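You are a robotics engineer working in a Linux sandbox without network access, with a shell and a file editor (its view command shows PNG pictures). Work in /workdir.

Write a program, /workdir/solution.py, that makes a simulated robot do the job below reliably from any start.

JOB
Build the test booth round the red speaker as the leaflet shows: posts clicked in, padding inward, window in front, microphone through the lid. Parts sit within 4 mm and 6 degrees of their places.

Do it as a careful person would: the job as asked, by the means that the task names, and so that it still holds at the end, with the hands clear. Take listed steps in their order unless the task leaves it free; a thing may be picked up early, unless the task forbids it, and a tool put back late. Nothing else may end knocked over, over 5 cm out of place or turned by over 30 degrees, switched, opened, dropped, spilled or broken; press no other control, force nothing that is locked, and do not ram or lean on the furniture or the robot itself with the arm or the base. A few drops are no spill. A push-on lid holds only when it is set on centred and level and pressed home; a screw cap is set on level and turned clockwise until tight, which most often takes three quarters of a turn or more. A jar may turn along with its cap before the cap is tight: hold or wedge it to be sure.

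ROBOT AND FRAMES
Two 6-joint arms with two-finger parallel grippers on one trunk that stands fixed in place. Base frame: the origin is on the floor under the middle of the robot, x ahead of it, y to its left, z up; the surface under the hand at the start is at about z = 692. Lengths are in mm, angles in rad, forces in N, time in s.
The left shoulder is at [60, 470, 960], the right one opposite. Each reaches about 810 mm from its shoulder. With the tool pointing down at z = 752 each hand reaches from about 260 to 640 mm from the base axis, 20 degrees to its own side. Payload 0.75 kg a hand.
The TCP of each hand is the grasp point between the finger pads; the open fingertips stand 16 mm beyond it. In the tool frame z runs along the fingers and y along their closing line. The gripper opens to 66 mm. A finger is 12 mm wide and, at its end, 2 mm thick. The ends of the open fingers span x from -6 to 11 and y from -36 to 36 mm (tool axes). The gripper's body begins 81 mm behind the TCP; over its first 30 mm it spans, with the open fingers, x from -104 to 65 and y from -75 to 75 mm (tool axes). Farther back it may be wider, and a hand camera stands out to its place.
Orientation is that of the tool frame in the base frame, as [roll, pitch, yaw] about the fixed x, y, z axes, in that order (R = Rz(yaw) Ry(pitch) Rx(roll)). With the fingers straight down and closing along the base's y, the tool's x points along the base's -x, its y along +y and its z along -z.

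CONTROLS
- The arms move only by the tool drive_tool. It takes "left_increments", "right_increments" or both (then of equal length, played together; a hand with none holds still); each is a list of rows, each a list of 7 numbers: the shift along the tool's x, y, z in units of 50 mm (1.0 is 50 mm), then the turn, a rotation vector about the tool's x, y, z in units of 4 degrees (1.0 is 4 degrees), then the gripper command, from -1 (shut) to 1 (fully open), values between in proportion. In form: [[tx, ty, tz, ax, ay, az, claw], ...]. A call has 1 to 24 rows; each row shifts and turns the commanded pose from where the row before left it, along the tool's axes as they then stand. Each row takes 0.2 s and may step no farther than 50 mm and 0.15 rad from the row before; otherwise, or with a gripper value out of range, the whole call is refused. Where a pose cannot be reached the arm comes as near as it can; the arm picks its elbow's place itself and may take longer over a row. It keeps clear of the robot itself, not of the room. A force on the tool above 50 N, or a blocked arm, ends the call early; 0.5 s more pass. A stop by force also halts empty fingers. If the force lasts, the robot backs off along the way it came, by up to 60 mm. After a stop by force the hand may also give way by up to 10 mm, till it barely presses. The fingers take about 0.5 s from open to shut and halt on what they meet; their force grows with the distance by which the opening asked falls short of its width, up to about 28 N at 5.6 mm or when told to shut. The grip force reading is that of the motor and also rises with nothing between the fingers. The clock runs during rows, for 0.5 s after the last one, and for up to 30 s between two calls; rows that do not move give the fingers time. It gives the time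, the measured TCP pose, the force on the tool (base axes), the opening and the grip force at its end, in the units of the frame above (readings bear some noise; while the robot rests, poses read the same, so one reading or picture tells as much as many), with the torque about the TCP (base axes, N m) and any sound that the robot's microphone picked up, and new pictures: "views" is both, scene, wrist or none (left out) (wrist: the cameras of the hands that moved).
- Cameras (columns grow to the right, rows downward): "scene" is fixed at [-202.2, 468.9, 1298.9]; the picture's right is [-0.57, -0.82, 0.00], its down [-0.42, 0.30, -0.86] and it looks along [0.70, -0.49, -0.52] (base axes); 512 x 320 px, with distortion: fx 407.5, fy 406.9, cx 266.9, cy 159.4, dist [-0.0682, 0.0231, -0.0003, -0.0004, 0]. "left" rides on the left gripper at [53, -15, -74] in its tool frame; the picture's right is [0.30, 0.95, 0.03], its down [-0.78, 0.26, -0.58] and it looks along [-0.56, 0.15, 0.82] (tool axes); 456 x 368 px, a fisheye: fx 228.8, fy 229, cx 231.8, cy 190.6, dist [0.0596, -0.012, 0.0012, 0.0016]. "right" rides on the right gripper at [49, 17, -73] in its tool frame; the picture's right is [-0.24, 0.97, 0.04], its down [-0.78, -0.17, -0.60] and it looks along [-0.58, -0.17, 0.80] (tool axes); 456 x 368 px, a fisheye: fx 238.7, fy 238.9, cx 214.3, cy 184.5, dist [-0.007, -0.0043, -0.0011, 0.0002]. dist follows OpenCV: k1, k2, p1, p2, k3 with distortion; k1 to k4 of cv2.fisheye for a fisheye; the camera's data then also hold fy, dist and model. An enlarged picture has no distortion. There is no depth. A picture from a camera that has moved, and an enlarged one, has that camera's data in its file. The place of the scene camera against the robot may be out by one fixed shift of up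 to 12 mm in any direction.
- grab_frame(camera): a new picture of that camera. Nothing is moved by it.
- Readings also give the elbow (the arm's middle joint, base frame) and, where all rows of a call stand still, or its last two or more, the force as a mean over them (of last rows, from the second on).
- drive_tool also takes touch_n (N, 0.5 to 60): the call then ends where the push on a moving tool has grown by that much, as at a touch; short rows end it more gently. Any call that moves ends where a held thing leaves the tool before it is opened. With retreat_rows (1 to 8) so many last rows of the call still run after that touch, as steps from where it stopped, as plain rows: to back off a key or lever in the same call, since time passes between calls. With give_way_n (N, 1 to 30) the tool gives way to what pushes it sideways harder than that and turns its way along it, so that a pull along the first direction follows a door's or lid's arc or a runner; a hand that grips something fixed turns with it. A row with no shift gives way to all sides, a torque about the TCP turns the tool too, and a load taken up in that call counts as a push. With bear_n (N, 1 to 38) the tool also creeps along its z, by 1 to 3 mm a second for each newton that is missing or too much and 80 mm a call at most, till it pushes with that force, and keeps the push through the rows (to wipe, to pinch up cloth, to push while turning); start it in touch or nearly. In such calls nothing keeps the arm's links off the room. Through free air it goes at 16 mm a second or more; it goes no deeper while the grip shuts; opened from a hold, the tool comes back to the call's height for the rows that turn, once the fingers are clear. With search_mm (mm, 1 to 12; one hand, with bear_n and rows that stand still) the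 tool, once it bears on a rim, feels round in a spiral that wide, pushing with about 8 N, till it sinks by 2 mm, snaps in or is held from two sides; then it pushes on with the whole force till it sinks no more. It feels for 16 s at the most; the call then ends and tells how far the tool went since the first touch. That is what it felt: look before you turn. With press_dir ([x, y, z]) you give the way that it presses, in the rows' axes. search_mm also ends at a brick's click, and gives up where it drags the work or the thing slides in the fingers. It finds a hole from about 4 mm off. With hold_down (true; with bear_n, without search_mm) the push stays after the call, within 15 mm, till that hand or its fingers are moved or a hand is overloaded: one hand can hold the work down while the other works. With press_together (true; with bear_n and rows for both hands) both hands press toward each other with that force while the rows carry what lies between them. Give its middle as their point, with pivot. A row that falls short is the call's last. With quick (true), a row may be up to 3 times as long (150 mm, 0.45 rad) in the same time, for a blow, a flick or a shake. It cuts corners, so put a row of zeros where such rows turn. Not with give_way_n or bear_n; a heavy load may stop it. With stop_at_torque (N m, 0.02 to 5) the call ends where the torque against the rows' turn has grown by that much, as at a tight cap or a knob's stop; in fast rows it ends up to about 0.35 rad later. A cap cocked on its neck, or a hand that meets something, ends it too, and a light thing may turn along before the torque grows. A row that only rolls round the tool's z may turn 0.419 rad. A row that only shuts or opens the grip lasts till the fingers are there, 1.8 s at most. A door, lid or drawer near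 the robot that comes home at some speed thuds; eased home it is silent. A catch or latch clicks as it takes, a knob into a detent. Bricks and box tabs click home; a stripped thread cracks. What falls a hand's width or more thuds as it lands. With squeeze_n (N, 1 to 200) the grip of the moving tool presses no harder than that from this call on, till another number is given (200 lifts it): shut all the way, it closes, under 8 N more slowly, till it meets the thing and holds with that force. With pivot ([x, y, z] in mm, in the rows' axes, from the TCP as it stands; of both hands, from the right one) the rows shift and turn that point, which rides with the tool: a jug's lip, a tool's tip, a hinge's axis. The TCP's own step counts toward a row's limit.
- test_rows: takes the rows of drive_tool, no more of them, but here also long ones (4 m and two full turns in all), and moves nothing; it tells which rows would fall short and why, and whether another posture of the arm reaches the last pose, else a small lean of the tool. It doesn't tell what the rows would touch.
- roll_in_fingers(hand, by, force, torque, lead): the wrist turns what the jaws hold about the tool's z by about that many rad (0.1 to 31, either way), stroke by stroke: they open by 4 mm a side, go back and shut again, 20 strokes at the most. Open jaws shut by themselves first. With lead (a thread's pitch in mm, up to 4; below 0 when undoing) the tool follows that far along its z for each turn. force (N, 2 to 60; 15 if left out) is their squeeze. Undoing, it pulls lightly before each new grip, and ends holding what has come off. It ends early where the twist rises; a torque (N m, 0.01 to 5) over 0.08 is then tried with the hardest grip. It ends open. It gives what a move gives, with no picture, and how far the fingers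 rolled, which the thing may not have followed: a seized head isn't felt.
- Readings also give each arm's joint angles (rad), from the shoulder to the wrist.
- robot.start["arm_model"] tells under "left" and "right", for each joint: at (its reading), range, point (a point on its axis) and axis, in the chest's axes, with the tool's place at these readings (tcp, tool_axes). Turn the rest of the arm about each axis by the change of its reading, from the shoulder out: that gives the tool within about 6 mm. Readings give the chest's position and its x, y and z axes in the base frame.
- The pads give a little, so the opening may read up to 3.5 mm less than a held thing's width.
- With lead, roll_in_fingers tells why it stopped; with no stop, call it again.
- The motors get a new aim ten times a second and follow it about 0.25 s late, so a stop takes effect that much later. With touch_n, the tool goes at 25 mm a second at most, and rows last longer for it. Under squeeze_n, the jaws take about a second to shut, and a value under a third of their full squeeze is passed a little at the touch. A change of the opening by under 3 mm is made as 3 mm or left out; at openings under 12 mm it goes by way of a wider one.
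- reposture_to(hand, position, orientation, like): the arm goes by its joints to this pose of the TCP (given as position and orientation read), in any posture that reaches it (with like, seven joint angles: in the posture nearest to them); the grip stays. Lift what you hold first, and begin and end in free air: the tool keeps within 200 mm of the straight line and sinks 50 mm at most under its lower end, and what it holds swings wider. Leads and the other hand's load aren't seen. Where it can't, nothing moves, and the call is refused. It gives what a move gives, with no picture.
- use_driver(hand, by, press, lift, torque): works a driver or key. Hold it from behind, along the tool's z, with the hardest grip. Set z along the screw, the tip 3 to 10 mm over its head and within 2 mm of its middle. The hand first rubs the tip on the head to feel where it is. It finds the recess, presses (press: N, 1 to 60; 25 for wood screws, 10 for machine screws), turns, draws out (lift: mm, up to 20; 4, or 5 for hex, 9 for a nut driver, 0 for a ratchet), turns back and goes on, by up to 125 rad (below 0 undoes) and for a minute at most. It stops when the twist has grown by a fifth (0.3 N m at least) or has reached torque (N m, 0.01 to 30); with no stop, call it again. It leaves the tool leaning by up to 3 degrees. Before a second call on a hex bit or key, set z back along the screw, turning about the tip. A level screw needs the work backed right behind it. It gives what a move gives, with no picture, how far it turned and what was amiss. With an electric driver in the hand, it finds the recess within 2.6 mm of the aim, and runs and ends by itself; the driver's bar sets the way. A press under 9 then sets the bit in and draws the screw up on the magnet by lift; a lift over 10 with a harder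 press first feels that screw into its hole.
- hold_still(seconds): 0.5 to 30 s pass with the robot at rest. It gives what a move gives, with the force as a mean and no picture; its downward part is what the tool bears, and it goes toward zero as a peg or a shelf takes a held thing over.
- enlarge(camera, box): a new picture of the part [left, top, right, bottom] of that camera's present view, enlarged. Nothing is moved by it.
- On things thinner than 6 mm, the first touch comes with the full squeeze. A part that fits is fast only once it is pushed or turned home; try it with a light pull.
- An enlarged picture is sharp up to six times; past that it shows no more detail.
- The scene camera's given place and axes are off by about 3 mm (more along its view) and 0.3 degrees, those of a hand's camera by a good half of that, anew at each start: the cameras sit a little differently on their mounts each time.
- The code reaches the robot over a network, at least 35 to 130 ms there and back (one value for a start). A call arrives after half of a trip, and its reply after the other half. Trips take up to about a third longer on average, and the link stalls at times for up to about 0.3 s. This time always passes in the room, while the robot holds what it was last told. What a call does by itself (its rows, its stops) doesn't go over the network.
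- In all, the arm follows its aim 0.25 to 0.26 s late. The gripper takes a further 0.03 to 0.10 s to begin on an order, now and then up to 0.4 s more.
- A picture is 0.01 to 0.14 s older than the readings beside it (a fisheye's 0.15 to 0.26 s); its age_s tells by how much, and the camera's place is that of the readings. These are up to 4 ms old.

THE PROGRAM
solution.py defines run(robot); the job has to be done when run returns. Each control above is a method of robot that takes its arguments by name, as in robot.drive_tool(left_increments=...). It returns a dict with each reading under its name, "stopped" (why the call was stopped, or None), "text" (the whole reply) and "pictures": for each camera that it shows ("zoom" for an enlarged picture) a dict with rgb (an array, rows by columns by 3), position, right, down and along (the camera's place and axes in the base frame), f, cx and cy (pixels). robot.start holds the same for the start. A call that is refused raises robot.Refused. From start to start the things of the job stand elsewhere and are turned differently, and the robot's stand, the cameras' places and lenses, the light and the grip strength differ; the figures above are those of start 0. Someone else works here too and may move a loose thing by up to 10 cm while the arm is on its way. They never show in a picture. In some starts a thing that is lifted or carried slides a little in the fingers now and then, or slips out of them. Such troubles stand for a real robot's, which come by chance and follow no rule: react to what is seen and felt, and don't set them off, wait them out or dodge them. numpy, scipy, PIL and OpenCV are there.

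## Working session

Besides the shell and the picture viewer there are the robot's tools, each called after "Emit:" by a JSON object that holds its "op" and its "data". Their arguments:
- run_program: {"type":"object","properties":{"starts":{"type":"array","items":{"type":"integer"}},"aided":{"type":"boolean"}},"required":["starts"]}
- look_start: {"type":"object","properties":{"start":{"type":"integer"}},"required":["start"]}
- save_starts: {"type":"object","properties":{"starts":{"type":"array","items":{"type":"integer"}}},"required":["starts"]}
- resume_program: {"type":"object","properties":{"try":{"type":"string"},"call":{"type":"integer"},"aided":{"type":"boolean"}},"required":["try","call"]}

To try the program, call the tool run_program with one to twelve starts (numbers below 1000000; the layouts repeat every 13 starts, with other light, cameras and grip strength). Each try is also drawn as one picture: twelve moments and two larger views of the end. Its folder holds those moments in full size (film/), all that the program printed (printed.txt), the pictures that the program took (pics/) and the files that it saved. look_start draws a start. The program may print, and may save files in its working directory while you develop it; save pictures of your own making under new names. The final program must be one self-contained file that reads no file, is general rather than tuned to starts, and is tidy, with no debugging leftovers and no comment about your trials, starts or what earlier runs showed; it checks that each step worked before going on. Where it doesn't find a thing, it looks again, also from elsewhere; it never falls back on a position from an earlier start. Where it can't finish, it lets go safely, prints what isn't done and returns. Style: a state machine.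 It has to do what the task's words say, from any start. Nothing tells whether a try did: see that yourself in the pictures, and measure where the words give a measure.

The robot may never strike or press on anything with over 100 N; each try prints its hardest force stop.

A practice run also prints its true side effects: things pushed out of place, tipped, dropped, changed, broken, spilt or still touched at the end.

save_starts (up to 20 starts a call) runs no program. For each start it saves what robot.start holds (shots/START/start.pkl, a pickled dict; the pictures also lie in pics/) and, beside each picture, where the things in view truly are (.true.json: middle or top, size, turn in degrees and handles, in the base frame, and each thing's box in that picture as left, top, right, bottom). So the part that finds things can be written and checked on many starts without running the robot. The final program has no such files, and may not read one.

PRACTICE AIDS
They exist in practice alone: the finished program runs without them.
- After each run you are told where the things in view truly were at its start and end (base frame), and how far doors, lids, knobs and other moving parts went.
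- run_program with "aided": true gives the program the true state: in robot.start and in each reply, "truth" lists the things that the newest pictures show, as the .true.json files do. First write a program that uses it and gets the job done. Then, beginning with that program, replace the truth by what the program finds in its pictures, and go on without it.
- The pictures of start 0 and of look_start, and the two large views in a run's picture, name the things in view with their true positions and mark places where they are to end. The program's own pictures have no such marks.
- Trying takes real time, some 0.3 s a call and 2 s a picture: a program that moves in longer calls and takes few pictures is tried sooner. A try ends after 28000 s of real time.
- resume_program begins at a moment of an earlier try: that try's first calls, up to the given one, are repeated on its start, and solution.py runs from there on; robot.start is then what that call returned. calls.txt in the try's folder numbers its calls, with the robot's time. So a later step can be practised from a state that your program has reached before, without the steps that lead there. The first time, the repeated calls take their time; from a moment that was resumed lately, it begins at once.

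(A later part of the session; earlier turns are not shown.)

```bash
cd /workdir && cat src/g_arm.py src/h_parts.py src/i_space.py
```

```text
# ---------------------------------------------------------------- arms and cameras

OPEN = 66.0
STIFFNESS = np.array([43.0, 230.0, 200.0, 10.0, 35.0, 10.0]) * 1000     # N mm / rad


class Setback(Exception):
    """A step did not work out. `lost` is a thing that has to be looked for before the job goes on."""

    def __init__(self, reason, lost=None):
        super().__init__(reason)
        self.lost = lost


class Hand(Node):
    """The true tool frame: it follows from the read joint angles and their hidden offsets."""

    def __init__(self, belief, chain):
        stand = Node(belief)
        stand.doubt((2.5, 2.5, 2.5, 0.15, 0.15, 0.15), about=pose((400, 0, 900)))
        super().__init__(belief, hand_shape(OPEN), stand, scaled=False)
        self.offsets = Offsets(belief, (1.4, 0.5, 0.6, 3.3, 1.3, 2.4))
        self.chain, self.read = chain, np.zeros(6)

    @property
    def joints(self):
        return self.read + self.offsets.local * DEG

    def world(self):
        return self.parent.world() @ self.chain.tool(self.joints) @ self.local

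    def motions(self):
        _, points, axes = self.chain.links(self.joints)
        return [(self.offsets, np.hstack([np.cross(points, axes), axes]) * DEG)] + super().motions()


class Camera:
    def __init__(self, robot, name, belief, arm=None):
        self.robot, self.name, self.arm = robot, name, arm
        self.lens = Picture(robot.start["pictures"][name])
        if arm is None:
            self.node = Node(belief, local=self.lens.frame, spread=(7, 7, 9, 0.35, 0.35, 0.35))
        else:
            self.on_tool = inv(arm.reading) @ self.lens.frame
            self.node = Node(belief, parent=arm.hand, local=self.on_tool, spread=(1.8, 1.8, 2.4, 0.18, 0.18, 0.18))

    def _picture(self, data):
        picture = Picture(data, self.node)
        if self.arm is not None:
            self.arm.note_pose(picture.frame @ inv(self.on_tool))
        return picture

    def whole(self):
        return self._picture(self.robot.grab_frame(camera=self.name)["pictures"][self.name])

    def close_up(self, points, border=8):
        """An enlarged picture of the square that holds these points."""
        size = self.lens.size
        pixels = np.clip(self.lens.project(apply(inv(self.node.world()), points)), 0, size)
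        low, high = pixels.min(0), pixels.max(0)
        half = np.clip((high - low).max() / 2 + border, size[0] / 12, size[1] / 2)
        middle = np.clip((low + high) / 2, half, size - half)
        box = [float(v) for v in (*(middle - half), *(middle + half))]
        return self._picture(self.robot.enlarge(camera=self.name, box=box)["pictures"]["zoom"])


class Lag:
    """Learns by how many degrees the joints trail their aim, from their weight and their friction."""

    # Rows: offset, droop per 500 mm of lever, drag against the way a joint moves, more drag per lever.
    USUAL = np.array([[0, 0, 0, 0, 0, 0], [0, 0.86, 0.93, 2.2, 1.9, 0],
                      [0.27, 0.1, 0.19, 0.13, 0.12, 0.28], [0, 0.48, 0.43, 0.9, 0.3, 0]])
    SPREAD = 0.1 + 0.3 * USUAL
    DRIFT = np.array([[0.12, 0.15, 0.15, 0.3, 0.2, 0.2], [0] * 6, [0.02, 0.05, 0.05, 0.05, 0.04, 0.03], [0] * 6])

    def __init__(self, chain):
        self.chain, self.gains, self.covariance = chain, self.USUAL.ravel(), np.diag(self.SPREAD.ravel() ** 2)

    def _terms(self, joints, way):
        tool, points, axes = self.chain.links(joints)
        lever = np.cross(axes, tool[:3, 3] - 120 * tool[:3, 2] - points)[:, 2] / 500
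        return np.hstack([np.diag(term) for term in (np.ones(6), lever, way, way * np.abs(lever))])

    def aim(self, joints, way):
        return joints + self._terms(joints, way) @ self.gains * DEG

    def forget(self, share):
        self.covariance = self.covariance + np.diag(self.DRIFT.ravel() ** 2) * share

    def learn(self, aim, joints, way, scatter):
        """Takes in where the joints that moved (way = 1 or -1) came to rest; the tool scatters by so many mm."""
        back = np.linalg.pinv(self.chain.rates(joints) * (DEG, DEG, DEG, 1, 1, 1)).T * np.repeat((scatter, 0.11), 3)
        moved = np.abs(way) == 1
        terms, noise = self._terms(joints, way)[moved], back[moved] @ back[moved].T + 0.001 * np.eye(moved.sum())
        gain = self.covariance @ terms.T @ np.linalg.inv(terms @ self.covariance @ terms.T + noise)
        self.gains = self.gains + gain @ np.clip((aim - joints)[moved] / DEG - terms @ self.gains, -1.5, 1.5)
        self.covariance = self.covariance - gain @ terms @ self.covariance


class Arm:
    """Drives one arm by its joints, aiming ahead by their lag."""

    NEAR = 0.07 * DEG     # a joint this near to its goal is left to its friction

    def __init__(self, robot, side, belief):
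        start = robot.start
        self.robot, self.side, self.other = robot, side, None
        self.chain = Chain(start["arm_model"][side], pose(start["chest position"], np.array(start["chest axes"]).T))
        self.hand, self.lag = Hand(belief, self.chain), Lag(self.chain)
        self.opening = self.width = OPEN
        self.load = self.grasp = None
        self.sounds = ""
        self.note(start)
        self.camera, self.aim = Camera(robot, side, belief, self), self.reading

    def note(self, reply):
        def value(name):
            return np.array(reply[f"{self.side}_{name}"], float)

        self.reading = pose(value("position"), Rotation.from_euler("xyz", value("orientation")).as_matrix())
        self.force, before = value("force"), self.hand.read
        self.hand.read = self.chain.joints(value("joint angles"))
        self.note_pose(self.reading)
        if abs(value("width") - self.width) > 0.8:
            self.hand.shape = hand_shape(float(value("width")))
        self.width = float(value("width"))
        moved = np.abs(self.hand.read - before).max()
        if moved > 0.25:
            self.hand.put(self.hand.parent, np.eye(4), (0.35, 0.35, 0.35, 0.1, 0.1, 0.1))
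        elif moved > 0.004:
            self.hand.doubt(np.array([1, 1, 1, 0.3, 0.3, 0.3]) * (0.1 + moved))

    def note_pose(self, reading):
        joints = self.chain.solve(reading, self.hand.read)
        if joints is not None:
            self.hand.read = joints

    def joints_for(self, tool, near=None):
        return self.chain.solve(inv(self.hand.parent.world()) @ tool, near)

    def room(self, joints):
        return -1.0 if joints is None else self.chain.room(joints - self.hand.offsets.local * DEG)

    def tool_at(self, joints):
        return self.hand.parent.world() @ self.chain.tool(joints)

    def _goal(self, tool):
        joints = self.joints_for(tool @ inv(self.hand.local), self.hand.joints)
        if self.room(joints) < -0.06:
            raise Setback(f"the {self.side} arm does not reach")
        return joints - self.hand.offsets.local * DEG

    def _row(self, step):
        return np.round([*step[:3, 3] / 50, *rotvec(step[:3, :3]) / (4 * DEG), 2 * self.opening / OPEN - 1], 3).tolist()

    def _call(self, control, **arguments):
        self.reply = reply = control(**arguments)
        self.note(reply)
        self.other.note(reply)
        self.sounds += str(reply.get("heard", ""))
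        if reply["stopped"]:
            self.aim = self.reading
            raise Setback(f"the {self.side} arm was stopped: {reply['stopped']}")

    def _drive(self, aims, **options):
        """Plays rows through these joint angles and comes to rest."""
        rows = []
        for joints in aims:
            start, end = self.aim, self.chain.tool(joints)
            count = math.ceil(stride_between(start, end, 330) / 47)
            for k in range(count):
                rows.append(self._row(inv(self.aim) @ between(start, end, (k + 1) / count)))
                self.aim = self.aim @ pose(np.multiply(rows[-1][:3], 50), rot(np.multiply(rows[-1][3:6], 4 * DEG)))
        rows += [self._row(np.eye(4))] * (1 if rows else 2)
        for k in range(0, len(rows), 24):
            self._call(self.robot.drive_tool, **{self.side + "_increments": rows[k:k + 24]}, **options)

    def _set(self, aim):
        """Goes straight to these joint angles, which is more exact than rows are."""
        tool = self.chain.tool(aim)
        try:
            self._call(self.robot.reposture_to, hand=self.side, position=tool[:3, 3].tolist(),
                       orientation=Rotation.from_matrix(tool[:3, :3]).as_euler("xyz").tolist(),
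                       like=np.insert(aim * self.chain.signs, 2, 0).tolist())
            self.aim = tool
        except self.robot.Refused:
            self._drive([aim])

    def relax(self):
        """Aims the arm at where it stands, so that it presses on nothing."""
        self._set(self.lag.aim(self.hand.read, np.zeros(6)))

    def follow(self, path):
        """Goes through free air along these joint angles."""
        aims, start, goal = [], self.hand.read, self.hand.read
        way = np.zeros(6)
        for joints in path:
            before, goal = goal, joints - self.hand.offsets.local * DEG
            way = np.clip(way + (goal - before) / (3 * self.NEAR), -1, 1)
            aims.append(self.lag.aim(goal, way))
        self._drive(aims)
        if np.abs((goal - self.hand.read) * (2, 2, 1.5, 1, 1, 1)).max() > 7 * DEG:
            raise Setback(f"the {self.side} arm fell short")
        self.lag.forget(min(1, 2 * np.abs(goal - start).max()))
        self.lag.learn(aims[-1], self.hand.read, way, 1.3)

    def step(self, tool, free=True):
        """A short, exact move to this pose of the tool; `free` if nothing is touched on it."""
        goal, before = self._goal(tool), self.hand.read
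        way = np.clip((goal - before) / self.NEAR, -1, 1)
        aim = self.lag.aim(goal, way)
        self._set(aim)
        if free:
            moved = self.hand.read - before
            stuck = np.abs(moved) < self.NEAR
            self.lag.forget(0.05 + np.abs(moved).max())
            self.lag.learn(aim + stuck * way * self.NEAR, self.hand.read,
                           np.where(np.abs(moved) > 3 * self.NEAR, np.sign(moved), way), 0.3)

    def glide(self, tool, stride=15.0, free=True):
        """Steps straight to this pose of the tool."""
        start = self.hand.world()
        count = math.ceil(stride_between(start, tool, 150) / stride)
        for k in range(count):
            self.step(between(start, tool, (k + 1) / count), free)

    def press(self, tool, forces):
        """Holds this pose of the tool and pushes down with these forces, a row to each."""
        goal = self._goal(tool)
        rates = self.chain.rates(goal)
        way = np.clip(np.linalg.solve(rates.T, (0, 0, -2, 0, 0, 0)) / self.NEAR, -1, 1)
        self._drive([self.lag.aim(goal, way) - rates[:, 2] * force / STIFFNESS for force in forces])

    def grip(self, opening, **options):
        self.opening = float(np.clip(opening, 0, OPEN))
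        self._drive([], **options)


def joint_line(chain, start, end, stride=36.0):
    """Joint angles from start to end, about `stride` mm of the tool apart, easing in and out."""
    points = np.array([chain.tool(start + share * (end - start))[:3, 3] for share in np.linspace(0, 1, 5)])
    length = np.linalg.norm(np.diff(points, axis=0), axis=1).sum()
    count = 1 + math.ceil(max(length / stride, np.abs(end - start).max() / (0.003 * stride)))
    speeds = np.minimum(np.minimum(np.arange(count), np.arange(count)[::-1]) + 0.7, 2)
    return [start + share * (end - start) for share in np.cumsum(speeds) / speeds.sum()]


# ---------------------------------------------------------------- parts, their grasps and their places

class Grasp:
    """A pinch on `point` (kit units), with the fingertips `bite` mm past it."""

    def __init__(self, point, heading, lean, width, bite, cost=0.0):
        self.point, self.width, self.bite = np.array(point, float), width, bite
        self.axes, self.cost = tool_axes(heading * DEG, lean * DEG), cost

    def tool(self, scale):
        return pose(self.point * scale + self.axes[:, 2] * (self.bite - 16), self.axes)

    def fits(self, opening, scale):
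        """Whether the fingers, shut to this opening, have the part between them."""
        return opening > 1.2 and -4.5 < opening - self.width * scale[0] < 3


class Kind:
    """`turns`: how many ways round it looks the same. `rise`: lift that frees it at the start.
    `travel`: how far it slides into its place. `press`: the hardest push to get it home (N)."""

    def __init__(self, name, shape, turns, grasps, rise, travel, press):
        self.name, self.shape, self.grasps, self.rise, self.travel, self.press = name, shape, grasps, rise, travel, press
        self.turns = [upright((0, 0, 0), 2 * math.pi * k / turns) for k in range(turns)]
        self.round = turns > 4
        balls = []
        for middle, half in shape.boxes:
            radius = min(half)
            spans = [np.linspace(radius - h, h - radius, math.ceil(h / max(radius, 9) - 0.1)) for h in half]
            balls += [(*middle + offset, 1.15 * radius) for offset in itertools.product(*spans)]
        self.balls = np.array(balls)


def pane_grasps(headings, strip):
    """Pinches on the strips along the upper and lower edges; the fingertips keep within `strip` of the edge."""
    grasps = []
    for heading, x, facing, lean in itertools.product(headings, (-42, -28, -14, 0, 14, 28, 42), (0, 180),
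                                                      range(-80, 81, 10)):
        deep = strip - 6 * abs(math.sin(lean * DEG))
        if abs(lean) <= 50 or x * np.sign(lean) * (1 if heading == facing else -1) < -20:
            grasps.append(Grasp((x, 0, deep if facing else WALL_HIGH - deep), heading, facing + lean, WALL_THICK, 0,
                                (x / 60) ** 2))
    return grasps


LEANS = range(-50, 61, 10)
BLOCK = Kind("sample block", block_shape(), 2, [
    Grasp((x, 0, 7 + 7.5 * abs(math.sin(lean * DEG))), 0, lean, 2 * BLOCK_HALF[1], 2, (x / 30) ** 2)
    for x in (-24, -12, 0, 12, 24) for lean in LEANS], 25, POCKET_DEEP, 6)
SPEAKER = Kind("speaker", speaker_shape(), 24, [
    Grasp((0, 0, z), 0, lean, 2 * SPEAKER_RADIUS, 12, (z - 32) / 20) for z in (32, 42) for lean in LEANS], 25, 0, 2)
POST = Kind("post", post_shape(), 4, [
    Grasp((0, 0, z), 0, lean, 2 * POST_HALF, 13, abs(z - 72) / 100)
    for z in (14, 40, 72, 88) for lean in range(-170, 181, 10)], 30, PEG_LONG, 38)
WALL = Kind("padded wall", pane_shape(True), 1, pane_grasps((0, 180), 15.5), 38, POST_HIGH, 16)
WINDOW = Kind("window", pane_shape(False), 2, pane_grasps((0,), 27), 38, POST_HIGH, 16)
LID = Kind("lid", lid_shape(), 4, [
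    Grasp((0, 0, 25), heading, lean, 2 * COLLAR_RADIUS, 9) for heading in range(0, 90, 15) for lean in LEANS], 25, 5, 30)
MICROPHONE = Kind("microphone", microphone_shape(), 24, [
    Grasp((0, 0, z), 0, lean, 2 * MIC_RADIUS, 13, abs(z - 70) / 100)
    for z in (56, 70, 84) for lean in range(-120, 121, 10)], 40, STEM_LONG, 20)


class Part(Node):
    def __init__(self, belief, kind, parent, local, spread, seat=(0, 0, 0)):
        super().__init__(belief, kind.shape, parent, local, spread, seat)
        self.kind, self.place = kind, None


class Place:
    """Where a part of this kind belongs on the base."""

    def __init__(self, kind, base, seat, yaw=0.0):
        self.kind, self.base, self.seat, self.yaw, self.part = kind, base, np.array(seat, float), yaw, None

    def world(self):
        return self.base.world() @ upright(self.seat * self.base.scale, self.yaw)


def booth_places(base):
    """In the leaflet's order. The front is the base's -y side."""
    return [Place(BLOCK, base, (0, 0, -POCKET_DEEP)),
            Place(SPEAKER, base, (0, 0, BLOCK_HIGH - POCKET_DEEP)),
            *(Place(POST, base, (*corner * SOCKET_AT, 0)) for corner in CORNERS),
            *(Place(WALL if k else WINDOW, base, about_z(k * math.pi / 2) @ Y * -SOCKET_AT, k * math.pi / 2)
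              for k in (1, 2, 3, 0)),
            Place(LID, base, (0, 0, POST_HIGH - LID.travel)),
            Place(MICROPHONE, base, (0, 0, POST_HIGH - LID.travel + COLLAR_TOP - STEM_LONG))]


# ---------------------------------------------------------------- free space

def moved_balls(frame, balls):
    return np.column_stack([apply(frame, balls[:, :3]), balls[:, 3]])


def ball_gap(first, second):
    return (cdist(first[:, :3], second[:, :3]) - first[:, 3:] - second[:, 3]).min(1)


def tool_balls(arm, opening=None):
    """The hand at this opening; without one, the hand as it is now with what it holds."""
    balls = hand_balls(arm.width if opening is None else opening, arm.camera.on_tool[:3, 3])
    if opening is None and arm.load is not None:
        balls = np.concatenate([balls, moved_balls(arm.load.local, arm.load.kind.balls * arm.load.scale[[0, 1, 2, 0]])])
    return balls


def arm_balls(arm, joints, on_tool):
    tool, points, _ = arm.chain.links(joints)
    shares = np.linspace(0, 1, 7)[:, None]
    forearm = np.column_stack([points[2] + shares * (points[3] - points[2]), np.full(7, 42)])
    return moved_balls(arm.hand.parent.local, np.concatenate([moved_balls(tool, on_tool), forearm]))


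class Boxes:
    def __init__(self, nodes):
        boxes = [(inv(node.world() @ pose(middle * node.scale)), half * node.scale)
                 for node in nodes for middle, half in node.shape.boxes]
        self.frames = np.concatenate([frame[:3] for frame, _ in boxes]).astype(np.float32)
        self.halves = np.concatenate([half for _, half in boxes]).astype(np.float32)

    def gap(self, balls):
        local = self.frames[:, :3] @ balls[:, :3].T.astype(np.float32) + self.frames[:, 3:]
        out = (np.abs(local) - self.halves[:, None]).reshape(-1, 3, len(balls))
        return (np.sqrt((np.maximum(out, 0) ** 2).sum(1)) + np.minimum(out.max(1), 0)).min(0) - balls[:, 3]


class Space:
    """Where one arm can go, with the other arm (unless it is `alone`) and these things as they stand now."""

    MARGIN = 24.0

    def __init__(self, arm, things, alone=False):
        self.arm, self.on_tool = arm, tool_balls(arm)
        self.boxes = Boxes([thing for thing in things if thing is not arm.load])
        other = arm.other
        self.other = None if alone else arm_balls(other, other.hand.joints, tool_balls(other, other.width))
        self.random = np.random.default_rng(len(things))

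    def gaps(self, path, on_tool=None):
        """Clearance at each of these postures."""
        balls = np.concatenate([arm_balls(self.arm, q, self.on_tool if on_tool is None else on_tool) for q in path])
        gaps = self.boxes.gap(balls)
        if self.other is not None:
            gaps = np.minimum(gaps, ball_gap(balls, self.other))
        return gaps.reshape(len(path), -1).min(1)

    def posture(self, tool):
        joints = self.arm.joints_for(tool)
        return joints if self.arm.room(joints) > 0 else None

    def _detours(self, ends, count):
        """Postures above and round the two ends of a way, and drawn-in postures between them."""
        found = []
        for k in range(count):
            for joints in ends:
                tool = self.arm.tool_at(joints)
                inward = unit((self.arm.chain.shoulder - tool[:3, 3]) * (1, 1, 0))
                way = unit(Z + inward * self.random.uniform(0, k / 6) + self.random.normal(size=3) * min(k / 25, 0.8))
                found.append(self.posture(shifted(tool, way * self.random.uniform(20, 190))))
            middle = ends[0] + self.random.uniform(0, 1) * (ends[1] - ends[0])
            middle[1:3] = self.random.uniform(-0.5, 0.3), self.random.uniform(1.0, 1.8)
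            found.append(middle)
        found = [joints for joints in found if joints is not None]
        return [joints for joints, gap in zip(found, self.gaps(found)) if gap > 8]

    def route(self, start, end):
        """A clear joint path, or None: the shortest chain of detours whose legs prove free."""
        tips = np.array([self.arm.chain.tool(joints)[:3, 3] for joints in (start, end)])
        end_gaps = np.minimum(self.gaps([start, end]) - 1.5, 8)
        for count, margin in ((8, self.MARGIN), (24, self.MARGIN), (40, self.MARGIN / 2)):
            stops = np.array([start, end, *self._detours((start, end), count)])
            lengths = cdist(*[stops * (4, 4, 3, 1.5, 1.5, 0.7)] * 2) + 0.3
            proven = set()

            def free(a, b):
                path = joint_line(self.arm.chain, stops[a], stops[b], 22)
                away = cdist([self.arm.chain.tool(joints)[:3, 3] for joints in path], tips)
                return np.all(self.gaps(path) > np.minimum((end_gaps + margin / 150 * away).min(1), margin))

            for _ in range(12 * count):
                before = dijkstra(lengths, indices=1, return_predecessors=True)[1]
                if before[0] < 0:
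                    break
                order = [0]
                while order[-1] != 1:
                    order.append(before[order[-1]])
                legs = list(zip(order, order[1:]))
                for leg in legs:
                    if leg not in proven and not free(*leg):
                        lengths[leg] = lengths[leg[::-1]] = 0
                        break
                    proven.add(leg)
                else:
                    return [joints for a, b in legs for joints in joint_line(self.arm.chain, stops[a], stops[b])]
        return None

    def viewpoints(self, target, distances, count=120):
        """Free postures from which the hand's camera has the target clear of the fingers, with the camera's places."""
        found = []
        bearing = math.atan2(*(target - self.arm.chain.shoulder)[1::-1])
        for _ in range(count):
            heading, lean, spin, aside = self.random.uniform((-1.3, 0, -1.6, -0.05), (1.3, 1.3, 1.6, 0.2))
            axes = tool_axes(bearing + heading, lean) @ about_z(spin)
            gaze = axes @ unit((-aside, 0, 1)) * self.random.uniform(*distances)
            joints = self.posture(pose(target - gaze - axes @ self.arm.camera.on_tool[:3, 3], axes))
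            if joints is not None and self.arm.room(joints) > 0.12:
                found.append((joints, target - gaze))
        gaps = self.gaps([joints for joints, _ in found]) if found else []
        return [view for view, gap in zip(found, gaps) if gap > 1.6 * self.MARGIN]
```

```bash
cd /workdir && cat src/j_plan.py src/k_sight.py src/m_hands.py
```

```text
# ---------------------------------------------------------------- choosing arms and grasps

BACK = 45.0     # how far before a grasp the fingers start, and how far they draw back from it
HOVER = 14.0    # height above the mouth of a place at which a part is lined up


class Hold:
    """One arm's grasp of a part: `tool` is the tool frame in the part's frame."""

    def __init__(self, arm, grasp, tool, cost, before=None, meeting=None):
        self.arm, self.grasp, self.tool, self.cost = arm, grasp, tool, cost
        self.before, self.meeting = before, meeting     # the hold it is taken from, and the part's pose for that

    def chain(self):
        return [self] if self.before is None else self.before.chain() + [self]


def opening_for(part, grasp):
    return np.clip(grasp.width * part.scale[0] + 20, 36, OPEN)


class Planner:
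    """Finds the cheapest chain of holds that takes a part from where it is to its place."""

    HANDOVER = 3.0

    def __init__(self, arms, things, part, place):
        self.arms, self.part, self.place, self.kind = arms, part, place, part.kind
        self.holds, self.cost = [], math.inf
        self.spaces = {arm: Space(arm, [thing for thing in things if thing is not part], alone=True) for arm in arms}
        own, frame = Boxes([part]), part.world()
        self.grasps = [grasp for grasp in self.kind.grasps if min(own.gap(moved_balls(
            frame @ grasp.tool(part.scale), tool_balls(arm, 0)[FINGER_BALLS:])).min() for arm in arms) > 4]

    def _effort(self, arm, tools, opening, least_gap=1.0):
        """Cost of passing these tool poses; infinite if one is out of reach or not free."""
        path = []
        for tool in tools:
            path.append(self.spaces[arm].posture(tool))
            if path[-1] is None or np.abs(path[-1] - path[0]).max() > 1.5:
                return math.inf
        gap = self.spaces[arm].gaps(path, tool_balls(arm, opening)).min() - least_gap
        room = min(arm.room(joints) for joints in path)
        return math.inf if gap < 0 else 3 * math.exp(-gap / 3) + 3 * math.exp(-room / 0.05)

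    def _turns(self, arm, frame, grasp):
        """The part's equal turns; of a round part only those that lean away from the arm."""
        outward = unit((frame[:3, 3] - arm.chain.shoulder) * (1, 1, 0))
        return [turn for turn in self.kind.turns
                if not self.kind.round or tilt_of(frame) > 0.5 or (frame @ turn)[:3, 0] @ outward > 0.2]

    def taking(self, arm, grasp):
        """The best way to take the part, where it stands, with this grasp."""
        frame, best = self.part.world(), Hold(arm, grasp, None, math.inf)
        for turn in self._turns(arm, frame, grasp):
            local = turn @ grasp.tool(self.part.scale)
            tool = frame @ local
            if tool[2, 2] < -0.15:
                tools = shifted(tool, Z * (self.kind.rise + 10)), tool, tool @ pose(-Z * BACK)
                cost = self._effort(arm, tools, opening_for(self.part, grasp)) + 0.5 * (grasp.cost + awkwardness(tool))
                best = min(best, Hold(arm, grasp, local, cost), key=cost_of)
        return best

    def placing(self, arm, grasp, local=None):
        """Cost of putting the part in with this grasp, and the turn to put it in at."""
        frame, best = self.place.world(), (math.inf, None)
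        local, least_gap = (grasp.tool(self.part.scale), 0) if local is None else (local, -3)
        travel, opening = self.kind.travel * self.part.scale[2], grasp.width * self.part.scale[0] + 8
        for turn in self.kind.turns:
            tool = frame @ turn @ local
            if tool[2, 2] < 0.05:
                tools = shifted(tool, Z * (travel + HOVER)), shifted(tool, Z * travel / 3), tool, tool @ pose(-Z * BACK)
                cost = self._effort(arm, tools, opening, least_gap) + grasp.cost + awkwardness(tool)
                best = min(best, (cost, turn), key=lambda option: option[0])
        return best

    def _meeting(self, first, arm, local, opening):
        """Cost and pose of the part for passing it from one hold to the other arm."""
        left, right = (first.tool, local) if arm.side == "right" else (local, first.tool)
        across = unit(right[:3, 2] - left[:3, 2] + (left[:3, 3] - right[:3, 3]) / 200)
        onward = left[:3, 2] + right[:3, 2] + 0.05 * left[:3, 0]
        onward = unit(onward - across * (onward @ across))
        middle = pose((left[:3, 3] + right[:3, 3]) / 2, np.array([np.cross(across, onward), across, onward]).T)
        height, best = self.place.base.at()[2], (math.inf, None)
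        for x, above, lean in itertools.product((300, 380), (170, 250), (0.3, 0.9)):
            frame = pose((x, 0, max(height + above, 900)), tool_axes(0, lean)) @ inv(middle)
            balls = moved_balls(frame, self.kind.balls * self.part.scale[[0, 1, 2, 0]])
            if self.spaces[arm].boxes.gap(balls).min() > Space.MARGIN:
                cost = above / 500 + lean / 5 + sum(
                    self._effort(hand, (frame @ tool, frame @ tool @ pose(-Z * BACK)), opening, Space.MARGIN)
                    for hand, tool in ((first.arm, first.tool), (arm, local)))
                best = min(best, (cost, frame), key=lambda option: option[0])
        return best

    def passing(self, holds, arm, grasp):
        """The best way to get this grasp by taking the part over from one of these holds."""
        opening, best = opening_for(self.part, grasp), Hold(arm, grasp, None, math.inf)
        givers = sorted((hold for hold in holds if hold.arm is not arm), key=cost_of)
        for turn in self.kind.turns[::3 if self.kind.round else 1]:
            local = turn @ grasp.tool(self.part.scale)
            own = moved_balls(local, tool_balls(arm, opening))
            theirs = tool_balls(arm.other, opening)
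            for hold in givers:
                cost = hold.cost + self.HANDOVER + 0.5 * grasp.cost
                if cost > best.cost - 0.5:
                    break
                if hold.tool[:3, 2] @ local[:3, 2] > 0.85:
                    continue
                gap = ball_gap(own, moved_balls(hold.tool, theirs)).min() - 14
                cost += 2 * math.exp(-max(gap, 0) / 10)
                if gap > 0 and cost < best.cost - 0.5:
                    effort, frame = self._meeting(hold, arm, local, opening)
                    best = min(best, Hold(arm, grasp, local, cost + effort, hold, frame), key=cost_of)
        return best

    def plan(self):
        """Sets `holds` to the best chain, beginning with the present hold if there is one, and `cost` to its cost."""
        held = next((Hold(arm, arm.grasp, inv(self.part.local), 0) for arm in self.arms if arm.load is self.part), None)
        pairs = [(arm, grasp) for arm in self.arms for grasp in self.grasps]
        ends = {pair: self.placing(*pair)[0] for pair in pairs}
        useful = sorted((pair for pair in pairs if ends[pair] < math.inf), key=ends.get)
        holds = [held] if held else finite(self.taking(*pair) for pair in pairs)
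        done = [(hold.cost + (self.placing(hold.arm, hold.grasp, hold.tool)[0] if held else ends[hold.arm, hold.grasp]), hold)
                for hold in holds]
        for passes in range(3):
            if not holds or not useful:
                break
            least = min(map(cost_of, holds)) + self.HANDOVER
            for pair in useful:
                if least + ends[pair] < min(cost for cost, _ in done):
                    hold = self.passing(holds, *pair)
                    done.append((hold.cost + ends[pair], hold))
            if passes == 2 or least + self.HANDOVER + ends[useful[0]] + 1 > min(cost for cost, _ in done):
                break
            holds = finite(self.passing(holds, *pair) for pair in pairs[::3])
        self.cost, last = min(done, key=lambda option: option[0], default=(math.inf, None))
        self.holds = last.chain() if self.cost < math.inf else []
        return self


def awkwardness(tool):
    """Cost of a tool that leans far, or whose camera lies on its upper side and so looks along the part."""
    return (math.acos(np.clip(-tool[2, 2], -1, 1)) / (60 * DEG)) ** 2 + 3 * max(tool[2, 0], 0)


def cost_of(hold):
    return hold.cost


def finite(holds):
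    return [hold for hold in holds if hold.cost < math.inf]


# ---------------------------------------------------------------- the robot at its bench

PARK = np.array([0.3, -0.5, 2.0, 0.0, 1.6, 0.0])


def bulk_shape(half, foot, top, middle=(0, 0)):
    shape = Shape()
    shape.bulk(half, foot, top, middle)
    shape.cuboid((*np.subtract(middle, half), foot), (*np.add(middle, half), top - 2))
    return shape


def trunk_shape(left, right):
    """The robot's deck and the turrets under its shoulders."""
    shape = bulk_shape((320, left[1] + 140), left[2] - 182, left[2] - 124, (left[0] - 197, 0))
    for shoulder in (left, right):
        shape.bulk(85, shoulder[2] - 130, shoulder[2] - 40, shoulder[:2])
        shape.bulk(70, shoulder[2] - 40, shoulder[2] + 110, shoulder[:2])
    return shape


class Bench:
    """The arms, the cameras and the things round them; moves through free space and looks."""

    def __init__(self, robot):
        self.belief = Belief()
        self.arms = left, right = [Arm(robot, side, self.belief) for side in ("left", "right")]
        left.other, right.other = right, left
        self.overview = Camera(robot, "scene", self.belief)
        self.table = Node(self.belief, bulk_shape(2000, -500, 0), local=pose((0, 0, 830)))
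        self.things = [self.table, Node(self.belief, trunk_shape(left.chain.shoulder, right.chain.shoulder), scaled=False)]

    def space(self, arm):
        return Space(arm, self.things)

    def screens(self):
        return self.things + [arm.hand for arm in self.arms]

    def company(self, thing):
        """The other things that move with this one: the stand that it is or sits in, and what else sits there."""
        stand = thing if thing.parent is self.table else thing.parent
        return [other for other in self.things if other is not thing and stand in (other, other.parent)]

    def travel(self, arm, joints):
        if joints is None:
            raise Setback(f"the {arm.side} arm does not reach")
        if np.abs(joints - arm.hand.joints).max() > 0.02:
            path = self.space(arm).route(arm.hand.joints, joints)
            if path is None:
                raise Setback(f"the {arm.side} arm has no free way")
            arm.follow(path)

    def reach(self, arm, tool):
        self.travel(arm, self.space(arm).posture(tool))

    def park(self, arm):
        self.travel(arm, PARK * (1 if arm.side == "left" else -1, 1, 1, 1, 1, 1))

    def vantage(self, arm, points, distances, liking):
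        """Takes the hand's camera to the free viewpoint that shows most of these points and is liked best."""
        def worth(view):
            to_eye = pose(-view[1])
            return liking(*view) - 3 * hidden(apply(to_eye, points), to_eye, self.things + [arm.other.hand]).mean()

        space = self.space(arm)
        for stretch in (1, 1.5, 2.2):
            views = space.viewpoints(points.mean(0), np.multiply(distances, stretch))
            if len(views) > 5:
                return self.travel(arm, max(views, key=worth)[0])
        raise Setback(f"the {arm.side} arm finds no viewpoint")

    def loosen(self, thing, amount):
        """Allows for a thing having slid by about so many mm, in the fingers or on what it stands on."""
        if isinstance(thing.parent, Hand):
            thing.doubt(np.array([1, 0.15, 1, 0.15, 1.2, 0.15]) * amount, about=inv(thing.local))
        elif thing is not self.table:
            frame = thing.world()
            thing.doubt(np.array([1, 1, 0.1, 0.02, 0.02, 0.6]) * amount, about=inv(frame) @ pose(frame[:3, 3]))

    def locate(self, things, pictures, doubts=(0,), need=0.55):
        """Fits things to pictures, allowing for more and more slide; tells whether they were found."""
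        saved = self.belief.saved()
        for amount in doubts:
            self.loosen(things[0], amount)
            fits = []
            while len(fits) < 2 and not any(fit.match(things[0]) > 0.8 for fit in fits):
                fit = Fit(pictures, things, self.screens())
                fits.append((fit.search() if fits else fit).refine())
                self.belief.restore(fit.start)
            self.fit = max(fits, key=Fit.merit)
            if self.fit.match(things[0]) > need:
                self.fit.accept()
                return True
            self.belief.restore(saved)
        return False


def outline(thing):
    return thing.at(thing.shape.corners())


# ---------------------------------------------------------------- handling the parts

# Where a part that does not go in is tried next, in mm from the middle of its place.
NUDGES = [(0, 0)] * 3 + [*circle(0.7, 5), (0, 0), *circle(1.4, 8)]


class Fitter:
    """Takes parts, passes them from hand to hand and puts them in."""

    def __init__(self, bench):
        self.bench = bench

    def _find(self, part, arms, doubts, need=0.5):
        """Fits a part, and what stands with it, to new pictures from these hands."""
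        pictures = [arm.camera.close_up(outline(part), 14) for arm in arms]
        return self.bench.locate([part] + self.bench.company(part), pictures, doubts, need)

    def grasp(self, part, hold):
        """Closes the fingers on the part; gives its pose in the hand."""
        arm, bench = hold.arm, self.bench

        def goal(back=0.0):
            return part.world() @ hold.tool @ pose(-Z * back)

        arm.grip(opening_for(part, hold.grasp))
        bench.reach(arm, goal(BACK))
        if not self._find(part, [arm], (1, 4)):
            raise Setback(f"the {part.kind.name} is not where it was", part)
        arm.glide(goal(BACK - 8))
        arm.glide(goal(hold.grasp.bite + 16))
        if not self._find(part, [arm], (0.3, 2), 0.4):
            raise Setback(f"the {part.kind.name} is not before the fingers", part)
        arm.glide(goal(), 9)
        for _ in range(2):
            if stride_between(arm.hand.world(), goal(), 60) > 1.4:
                arm.step(goal())
        if stride_between(arm.hand.world(), goal(), 60) > 5:
            raise Setback(f"the fingers do not get round the {part.kind.name}", part)
        aside = (inv(arm.hand.world()) @ goal())[:3, 3] * (1, 0, 1)
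        arm.grip(0)
        if not hold.grasp.fits(arm.width, part.scale):
            raise Setback(f"the fingers missed the {part.kind.name}", part)
        return pose(aside) @ inv(hold.tool)

    def let_go(self, arm, opening):
        arm.load = None
        arm.relax()
        arm.grip(opening)
        arm.glide(arm.hand.world() @ pose(-Z * BACK))

    def take(self, part, hold):
        """Takes the part from where it stands, or from the other hand."""
        arm, stand = hold.arm, part.parent
        part.put(arm.hand, self.grasp(part, hold), (1, 0.4, 1, 0.5, 1.5, 0.5), about=hold.tool)
        arm.load, arm.grasp = part, hold.grasp
        if arm.other.load is part:
            self.let_go(arm.other, opening_for(part, hold.grasp))
        else:
            arm.glide(shifted(arm.hand.world(), Z * (part.kind.rise + 8)), 12, free=False)
            self.bench.loosen(stand, 1)
        if not hold.grasp.fits(arm.width, part.scale):
            raise Setback(f"the {part.kind.name} slipped", part)
        self._find(part, [arm], (0.3, 2, 6))

    def _check(self, part, place):
        """Finds the booth and the held part anew with both hands' cameras."""
        bench = self.bench
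        points = np.concatenate([outline(place.base), outline(part)])
        pictures = [arm.camera.close_up(points) for arm in bench.arms]
        if not bench.locate([place.base] + bench.company(place.base), pictures, (0.4, 3)):
            raise Setback("the base is not where it was", place.base)
        if not bench.locate([part], pictures, (0.3, 2, 6), 0.5):
            raise Setback(f"the {part.kind.name} does not show in the hand")

    def put_in(self, arm, place, turn):
        """Lines the held part up over its place, feels it in, slides it down and presses it home."""
        part, bench = arm.load, self.bench
        travel = part.kind.travel * part.scale[2]
        feet = part.shape.corners()[::2] * (1, 1, 0) * part.scale

        def goal(height, nudge=(0, 0)):
            return place.world() @ pose((*nudge, height)) @ turn @ inv(part.local)

        def heights():
            return apply(inv(place.world()) @ part.world(), feet)[:, 2]

        bench.reach(arm, goal(travel + HOVER))
        self._watch(arm.other, apply(place.world() @ turn, feet + Z * (travel + 3)), place.base)
        self._check(part, place)
        for nudge in NUDGES:
            for above in (11, 7.5, 4):
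                arm.glide(goal(travel + above, nudge))
            for below in (4, 7):
                arm.step(goal(travel - below, nudge), free=False)
                P('   peck',nudge,below,offs(part,place,turn),travel,arm.force)
                if heights().max() < max(travel - 3, 1):
                    break
            self._check(part, place)
            P('   seen',offs(part,place,turn),heights())
            if heights().max() < max(travel - 2.2, 1.5):
                break
            arm.step(goal(travel + HOVER), free=False)
        else:
            raise Setback(f"the {part.kind.name} does not go in")
        for _ in range(12):
            if heights().mean() < 3:
                break
            arm.step(goal(max(heights().mean() - 16, -1), nudge), free=False)
            P('   down',offs(part,place,turn),arm.force)
        arm.sounds = ""
        for force in np.arange(6, part.kind.press + 1, 8):
            arm.press(goal(-1, nudge), (force - 5, force - 2.5, force))
            P('   press',force,offs(part,place,turn),arm.force,arm.sounds)
            if arm.sounds:
                break
        arm.relax()
        self._check(part, place)
        P('   home',offs(part,place,turn),heights())

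    def _watch(self, arm, mouth, base):
        """Brings this hand's camera to where it sees the mouth of a place across the other camera's view."""
        middle = mouth.mean(0)
        theirs = unit(arm.other.camera.node.at() - middle)

        def liking(_, eye):
            sight = unit(eye - middle)
            return norm(np.cross(sight, theirs)) - 2 * abs(sight[2] - 0.55) - norm(eye - middle) / 500

        self.bench.vantage(arm, np.concatenate([mouth, outline(base)[1::2]]), (220, 400), liking)
```

```bash
cd /workdir && cat build.py ed.py dev.py tile.py exp/lib1.py exp/lib2.py exp/e8.py exp/moves.py exp/plan2.py; head -c 1500 exp/laydata.py
```

```text
import sys,glob
src=''.join(open(f).read().rstrip('\n')+'\n' for f in sorted(glob.glob('/workdir/src/[a-z]_*.py')))
for f in sys.argv[1:]: src+='\n\n'+open(f).read()
open('/workdir/solution.py','w').write(src); compile(src,'s','exec'); print(len(src.splitlines()),'lines')
import glob
def sub(f,*pairs):
    f=(glob.glob('/workdir/src/'+f+'_*.py') or ['/workdir/'+f])[0]; s=open(f).read()
    for a,b in zip(pairs[::2],pairs[1::2]):
        assert s.count(a)==1,(f,s.count(a),a[:80]); s=s.replace(a,b)
    open(f,'w').write(s)
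import pickle,sys,glob,time,json,os
for _f in sorted(glob.glob('/workdir/src/[a-y]_*.py')): exec(compile(open(_f).read(),_f,'exec'))
from tile import tile
np.set_printoptions(precision=2,suppress=True,linewidth=170)
def rundir(n,s='*'): return glob.glob('/workdir/runs/%03d_start%s'%(int(n),s))[0]
def load(n,s='*'):
    f=open(rundir(n,s)+'/log.pkl','rb'); out=[]
    try:
        while True: out.append(pickle.load(f))
    except (EOFError,pickle.UnpicklingError): pass
    return out[0] if isinstance(out[0],list) else out
def truth_of(log):
    T={}
    for n,k,r in log:
        if n!='note':
            for t in r.get('truth',[]): T[t['name'],tuple(t['centre'])]=t
    return list(T.values())
def true_scale(T):
    g=lambda n:[t for t in T if t['name']==n][0]['size']
    s=(g('booth base')[0]+g('wall rack')[0]+g('wall rack')[1]+g('clear window')[0]+g('sample block')[0])/(190+240+280+120+90)
    h=(g('corner post')[2]+g('clear window')[2]+g('measuring microphone')[2]+g('red speaker')[2])/(115+100+96+48)
    return np.array([s,s,h])

def unpack(p): return Picture(dict(p,rgb=cv2.imdecode(p['rgb'],1)))
def reading(r,side): return pose(r[side+'_position'],Rotation.from_euler('xyz',r[side+'_orientation']).as_matrix())
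import sys,cv2,numpy as np
def tile(fs,out,cols=3,scale=1.0,label=True):
    ims=[cv2.imread(f) if isinstance(f,str) else f for f in fs]
    if scale!=1: ims=[cv2.resize(i,None,fx=scale,fy=scale,interpolation=cv2.INTER_CUBIC if scale>1 else cv2.INTER_AREA) for i in ims]
    h=max(i.shape[0] for i in ims); w=max(i.shape[1] for i in ims)
    rows=(len(ims)+cols-1)//cols
    o=np.zeros((rows*h,cols*w,3),np.uint8)
    for k,i in enumerate(ims):
        o[k//cols*h:k//cols*h+i.shape[0],k%cols*w:k%cols*w+i.shape[1]]=i
        if label and isinstance(fs[k],str):
            cv2.putText(o,fs[k].split('/')[-1][:-4],(k%cols*w+3,k//cols*h+12),0,0.42,(0,255,255),1)
    cv2.imwrite(out,o)
if __name__=='__main__':
    tile(sys.argv[4:],sys.argv[1],int(sys.argv[2]),float(sys.argv[3]))
import pickle, time, traceback
np.set_printoptions(precision=2,suppress=True,linewidth=170)
class Log:
    def __init__(s,robot):
        s.r=robot; s.start=robot.start; s.Refused=robot.Refused; s.f=open('log.pkl','wb'); s.truth={}; s.put(('start',{},s.pack(robot.start))); s.n=0
    def put(s,x): pickle.dump(x,s.f); s.f.flush()
    def pack(s,r):
        r=dict(r); r['pictures']={c:dict(p,rgb=cv2.imencode('.png',p['rgb'])[1]) for c,p in r.get('pictures',{}).items()}
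        if 'truth' in r: s.last_truth=r['truth']
        return r
    def __getattr__(s,n):
        f=getattr(s.r,n)
        def g(**k):
            try: r=f(**k)
            except s.Refused as e: s.note('refused',(n,k,str(e))); P('REFUSED',n,s.n,str(e)[:200]); raise
            s.n+=1; s.put((n,k,s.pack(r)))
            if r.get('heard') or r.get('stopped'): P('  call',s.n,'heard',r.get('heard'),'stopped',r.get('stopped'))
            return r
        return g
    def note(s,name,v): s.put(('note',name,v))
def things(T,name): return [t for t in T if t['name']==name]
def run(robot):
    try: main(Log(robot))
    except Exception as e: P(traceback.format_exc()); print('EXC',repr(e))
def true_scale(T):
    g=lambda n:[t for t in T if t['name']==n][0]['size']
    s=(g('booth base')[0]+g('wall rack')[0]+g('wall rack')[1]+g('clear window')[0]+g('sample block')[0])/(190+240+280+120+90)
    h=(g('corner post')[2]+g('clear window')[2]+g('measuring microphone')[2]+g('red speaker')[2])/(115+100+96+48)
    return np.array([s,s,h])
def draw(fit,k=0,text=None):
    m=fit.marks[k]; a=sum(len(x.rows) for x in fit.marks[:k]); ok=fit.agreed[a:a+len(m.rows)]
    im=np.ascontiguousarray(m.picture.rgb[:,:,::-1].astype(np.uint8))
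    for p,o in zip(m.in_picture()[0],ok):
        cv2.circle(im,tuple(np.round(p*16).astype(int)),13,(0,255,255) if o else (255,0,255),-1,cv2.LINE_AA,4)
    if text: cv2.putText(im,text,(3,im.shape[0]-8),0,0.45,(0,0,0),3); cv2.putText(im,text,(3,im.shape[0]-8),0,0.45,(255,255,255),1)
    return im
FITS=[0]
_locate=Bench.locate
def nameof(t): return getattr(getattr(t,'kind',None),'name',getattr(t,'name','?'))
def locate(self,things,pictures,*a,**k):
    t=time.process_time(); before=things[0].world(); ok=_locate(self,things,pictures,*a,**k); f=self.fit; FITS[0]+=1
    sv=self.belief.saved(); f.set(f.state); D=inv(before)@things[0].world()
    txt='%s %.2f/%d all %.2f chi %.0f'%(nameof(things[0]),f.match(things[0]),(f.owner==0).sum(),f.match(),f.state@f.state)
    for i in range(len(f.marks)): cv2.imwrite('f%03d_%d.jpg'%(FITS[0],i),draw(f,i,txt))
    if not f.marks: cv2.imwrite('f%03d_0.jpg'%FITS[0],pictures[0].rgb[:,:,::-1].astype(np.uint8))
    self.belief.restore(sv)
    P('  fit',FITS[0],'ok' if ok else 'FAILED',txt,D[:3,3].round(1),(rotvec(D[:3,:3])/DEG).round(1),'call',self.arms[0].robot.n)
    return ok
Bench.locate=locate
DBG=open('dbg.txt','w')
def P(*a): print(*a,file=DBG,flush=True)
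def offs(part,pl,turn):
    D=inv(pl.world())@part.world()@inv(turn); return np.r_[D[:3,3],rotvec(D[:3,:3])/DEG].round(1)
def seed(b,T,rng):
    sc=true_scale(T); B=b.belief; parts=[]
    tb=things(T,'booth base')[0]; z0=tb['foot_top_z'][0]
    b.table.put(None,pose((0,0,z0)),(0,0,3,0,0,0))
    for t in sorted(T,key=lambda t:t['name']!='wall rack'):
        n=t['name']; c=np.array(t['centre']); y=t['yaw']*DEG
        at=lambda yy=0: upright([c[0],c[1],0],y+yy); sp=(2,2,.5,.1,.1,1.5)
        if n=='booth base': o=b.base=Node(B,base_shape(),b.table,at(),(3,3,0,0,0,1),(0,0,BASE_HIGH)); o.name='base'
        elif n=='wall rack': o=b.rack=Node(B,slab_shape(RACK_HIGH),b.table,at(np.pi/2),(3,3,0,0,0,1),(0,0,RACK_HIGH)); o.name='rack'
        elif n=='lid board': o=b.board=Node(B,slab_shape(BOARD_HIGH),b.table,at(np.pi/2),(3,3,0,0,0,1),(0,0,BOARD_HIGH))
        elif n=='test booth leaflet': o=Node(B,bulk_shape((4,230),0,305),b.table,at(np.pi/2)@pose((-100*sc[0],0,0),about_y(30*DEG)))
        else:
            K,z={'sample block':(BLOCK,7),'red speaker':(SPEAKER,7),'booth lid':(LID,7),'measuring microphone':(MICROPHONE,7),'corner post':(POST,26),'clear window':(WINDOW,3.6),'padded wall':(WALL,3.6)}[n]
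            loc=at() if K is not WALL else at(np.pi)@pose([0,-6*sc[0]-1.7,0],rot(-X*t['tilt']*DEG))
            if K in(POST,WALL,WINDOW): o=Part(B,K,b.rack,inv(b.rack.local)@loc,sp if K is POST else (2,2,.5,.7,.1,1.5),(0,0,z-RACK_HIGH))
            else: o=Part(B,K,b.table,loc,sp,(0,0,z))
            parts.append(o)
        b.things.append(o)
    return parts
def layout_of(robot):
    return [t for t in LAY.values() if all(any(np.abs(np.subtract(w['centre'],u['centre'])[:2]).max()<3 for w in things(t,u['name'])) for u in robot.start['truth'] if things(t,u['name']))][0]
def describe(p): return '%.1f '%p.cost+' '.join('%s%d@%s'%(h.arm.side[0].upper(),round(np.arctan2(-h.grasp.axes[2,0],-h.grasp.axes[2,2])/DEG),h.grasp.point[[0,2]].round()) for h in p.holds)
def calibrate(b,arm,n=8):
    seen=[]
    for k in range(n):
        b.vantage(arm,outline(b.base)[1::2],(230,420),lambda q,e:min([norm((q-s)*(2,1.5,1.5,1,1,.7)) for s in seen],default=-abs(q[5])))
        seen.append(arm.hand.joints)
        b.locate([b.base],[arm.camera.close_up(outline(b.base),40 if k<2 else 12)])
    P(arm.side,arm.hand.offsets.local,arm.hand.offsets.spread(),arm.camera.node.spread(),b.belief.size.local[:2],b.belief.size.spread()[:2])
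    b.park(arm)
def main(robot):
    T=layout_of(robot)
    b=Bench(robot); parts=seed(b,T,None); P(true_scale(T)*100-100); F=Fitter(b)
    for a in b.arms: a.relax()
    for a in b.arms: b.park(a)
    for a in b.arms: calibrate(b,a)
    PL=booth_places(b.base)
    while PL:
        pls=[p for p in PL if p.kind is PL[0].kind]; ps=[p for p in parts if p.kind is PL[0].kind and p.place is None]
        plans=[[Planner(b.arms,b.things,p,pl).plan() for pl in pls] for p in ps]
        good=finite(plans[i][j] for i,j in zip(*linear_sum_assignment([[min(p.cost,30) for p in row] for row in plans])))
        if not good: P('== NONE',PL[0].kind.name); print('none',PL.pop(0).kind.name); continue
        plan=max(good,key=lambda p:p.cost-p.holds[-1].cost-p.holds[0].cost); part,pl=plan.part,plan.place; PL.remove(pl)
        P('==',pl.kind.name,pl.seat,'call',robot.n,describe(plan),b.belief.size.local[:2])
        F.take(part,plan.holds[0])
        while True:
            plan=Planner(b.arms,b.things,part,pl).plan(); P(' then',describe(plan))
            if len(plan.holds)<2: break
            h=plan.holds[1]; b.reach(h.arm.other,h.meeting@inv(part.local)); F.take(part,h); b.park(h.arm.other)
        h=plan.holds[0]; turn=plan.placing(h.arm,h.grasp,h.tool)[1]
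        if part.kind is LID:
            b.reach(h.arm,shifted(pl.world()@turn@inv(part.local),Z*90)); o=h.arm.other
            b.vantage(o,outline(part),(250,400),lambda q,e:-e[2]/10); cv2.imwrite('lid.png',o.camera.close_up(outline(part)).rgb[:,:,::-1])
        F.put_in(h.arm,pl,turn)
        part.put(b.base,upright([0,0,0],pl.yaw)@turn,(.6,.6,1,.5,.5,1.5),pl.seat); part.place=pl; pl.part=part
        F.let_go(h.arm,h.grasp.width*part.scale[0]+9)
        F._find(part,b.arms,(0.3,2)); P(' final',offs(part,pl,turn))
        b.park(h.arm.other); b.park(h.arm)
import sys; sys.path.insert(0,'/workdir')
from dev import *
log=load(sys.argv[1],sys.argv[2]); n=0; last={}
for name,k,r in log:
    if name=='note': continue
    if name!='start': n+=1
    for t in r.get('truth',[]):
        if t['name'] in sys.argv[3:]:
            v=np.r_[t['centre'],t['yaw']]
            if t['name'] not in last or np.abs(v-last[t['name']][0]).max()>0.6: print(last.get(t['name'],(0,0))[1],'..',n,t['name'],v); last[t['name']]=[v,n]
            elif name in('enlarge','grab_frame'): last[t['name']][1]=n
import sys; sys.path.insert(0,'/workdir')
from dev import *
os.chdir('/tmp')
exec(open('/workdir/exp/lib1.py').read()); exec(open('/workdir/exp/lib2.py').read()); exec(open('/workdir/exp/laydata.py').read())
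class R: pass
ln=lambda g:round(np.arctan2(-g.axes[2,0],-g.axes[2,2])/DEG)
for k in map(int,sys.argv[1:]):
    robot=R(); robot.start=pickle.load(open(f'/workdir/shots/{k}/start.pkl','rb'))
    b=Bench(robot); parts=seed(b,LAY[k],None); b.belief.size.local[:2]=true_scale(LAY[k])[1:]*100-100; t=time.time(); PL=booth_places(b.base)
    for K in (POST,WALL):
        ps=sorted([p for p in parts if p.kind is K],key=lambda p:p.at()[0]); pls=[p for p in PL if p.kind is K]
        for p in ps:
            row=[]
            for pl in pls:
                P_=Planner(b.arms,b.things,p,pl); r=P_.plan()
                row.append('%-22s'%('NONE' if not r else '%.1f'%r[0]+''.join('%s%d'%(h.arm.side[0].upper(),ln(h.grasp)) for h in r[1].chain())))
            print(k,K.name[-4:],[len(finite(P_.taking(a,g) for g in P_.grasps)) for a in b.arms],*row)
        for p,pl in zip(ps,pls): p.put(b.base,upright([0,0,0],pl.yaw),(0,)*6,pl.seat)
    print('%.0fs'%(time.time()-t))
LAY={0: [{'name': 'booth base', 'centre': [424.0, -31.0, 704.0], 'size': [169.0, 169.0, 23.0], 'yaw': -170.0, 'tilt': 0, 'foot_top_z': [692.0, 715.0], 'box': [153, 75, 290, 202]}, {'name': 'sample block', 'centre': [378.0, -322.0, 706.0], 'size': [80.0, 50.0, 14.0], 'yaw': 102.0, 'tilt': 0, 'foot_top_z': [699.0, 713.0], 'box': [48, 131, 90, 174]}, {'name': 'red speaker', 'centre': [362.0, -248.0, 722.0], 'size': [45.0, 45.0, 45.0], 'yaw': 171.0, 'tilt': 0, 'foot_top_z': [699.0, 745.0], 'box': [72, 122, 109, 158]}, {'name': 'clear window', 'centre': [304.0, 230.0, 743.0], 'size': [107.0, 4.0, 94.0], 'yaw': 102.0, 'tilt': 0, 'foot_top_z': [696.0, 790.0], 'box': [342, 18, 451, 87]}, {'name': 'padded wall', 'centre': [355.0, 241.0, 743.0], 'size': [107.0, 15.0, 94.0], 'yaw': -78.0, 'tilt': 2, 'foot_top_z': [695.0, 790.0], 'box':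 [353, 63, 448, 119]}, {'name': 'padded wall', 'centre': [412.0, 253.0, 743.0], 'size': [107.0, 15.0, 94.0], 'yaw': -78.0, 'tilt': 2, 'foot_top_z': [695.0, 790.0], 'box': [362, 102, 445, 152]}, {'name': 'padded wall', 'centre': [470.0, 266.0, 743.0], 'size': [107.0, 15.0, 94.0], 'yaw': -78.0, 'tilt': 2, 'foot_top_z': [695.0, 790.0], 'box': [367, 137, 440, 176]}, {'name': 'booth lid', 'centre': [495.0, -302.0, 716.0], 'size': [143.0, 143.0, 33.0], 'yaw': -159.0, 'tilt': 0, 'foot_top_z': [699.0, 733.0], 'box': [62, 155, 130, 219]}, {'name': 'measuring microphone', 'centre': [383.0, -389.0, 745.0], 'size': [20.0, 20.0, 91.0], 'yaw': 94.0, 'tilt': 0, 'foot_top
```

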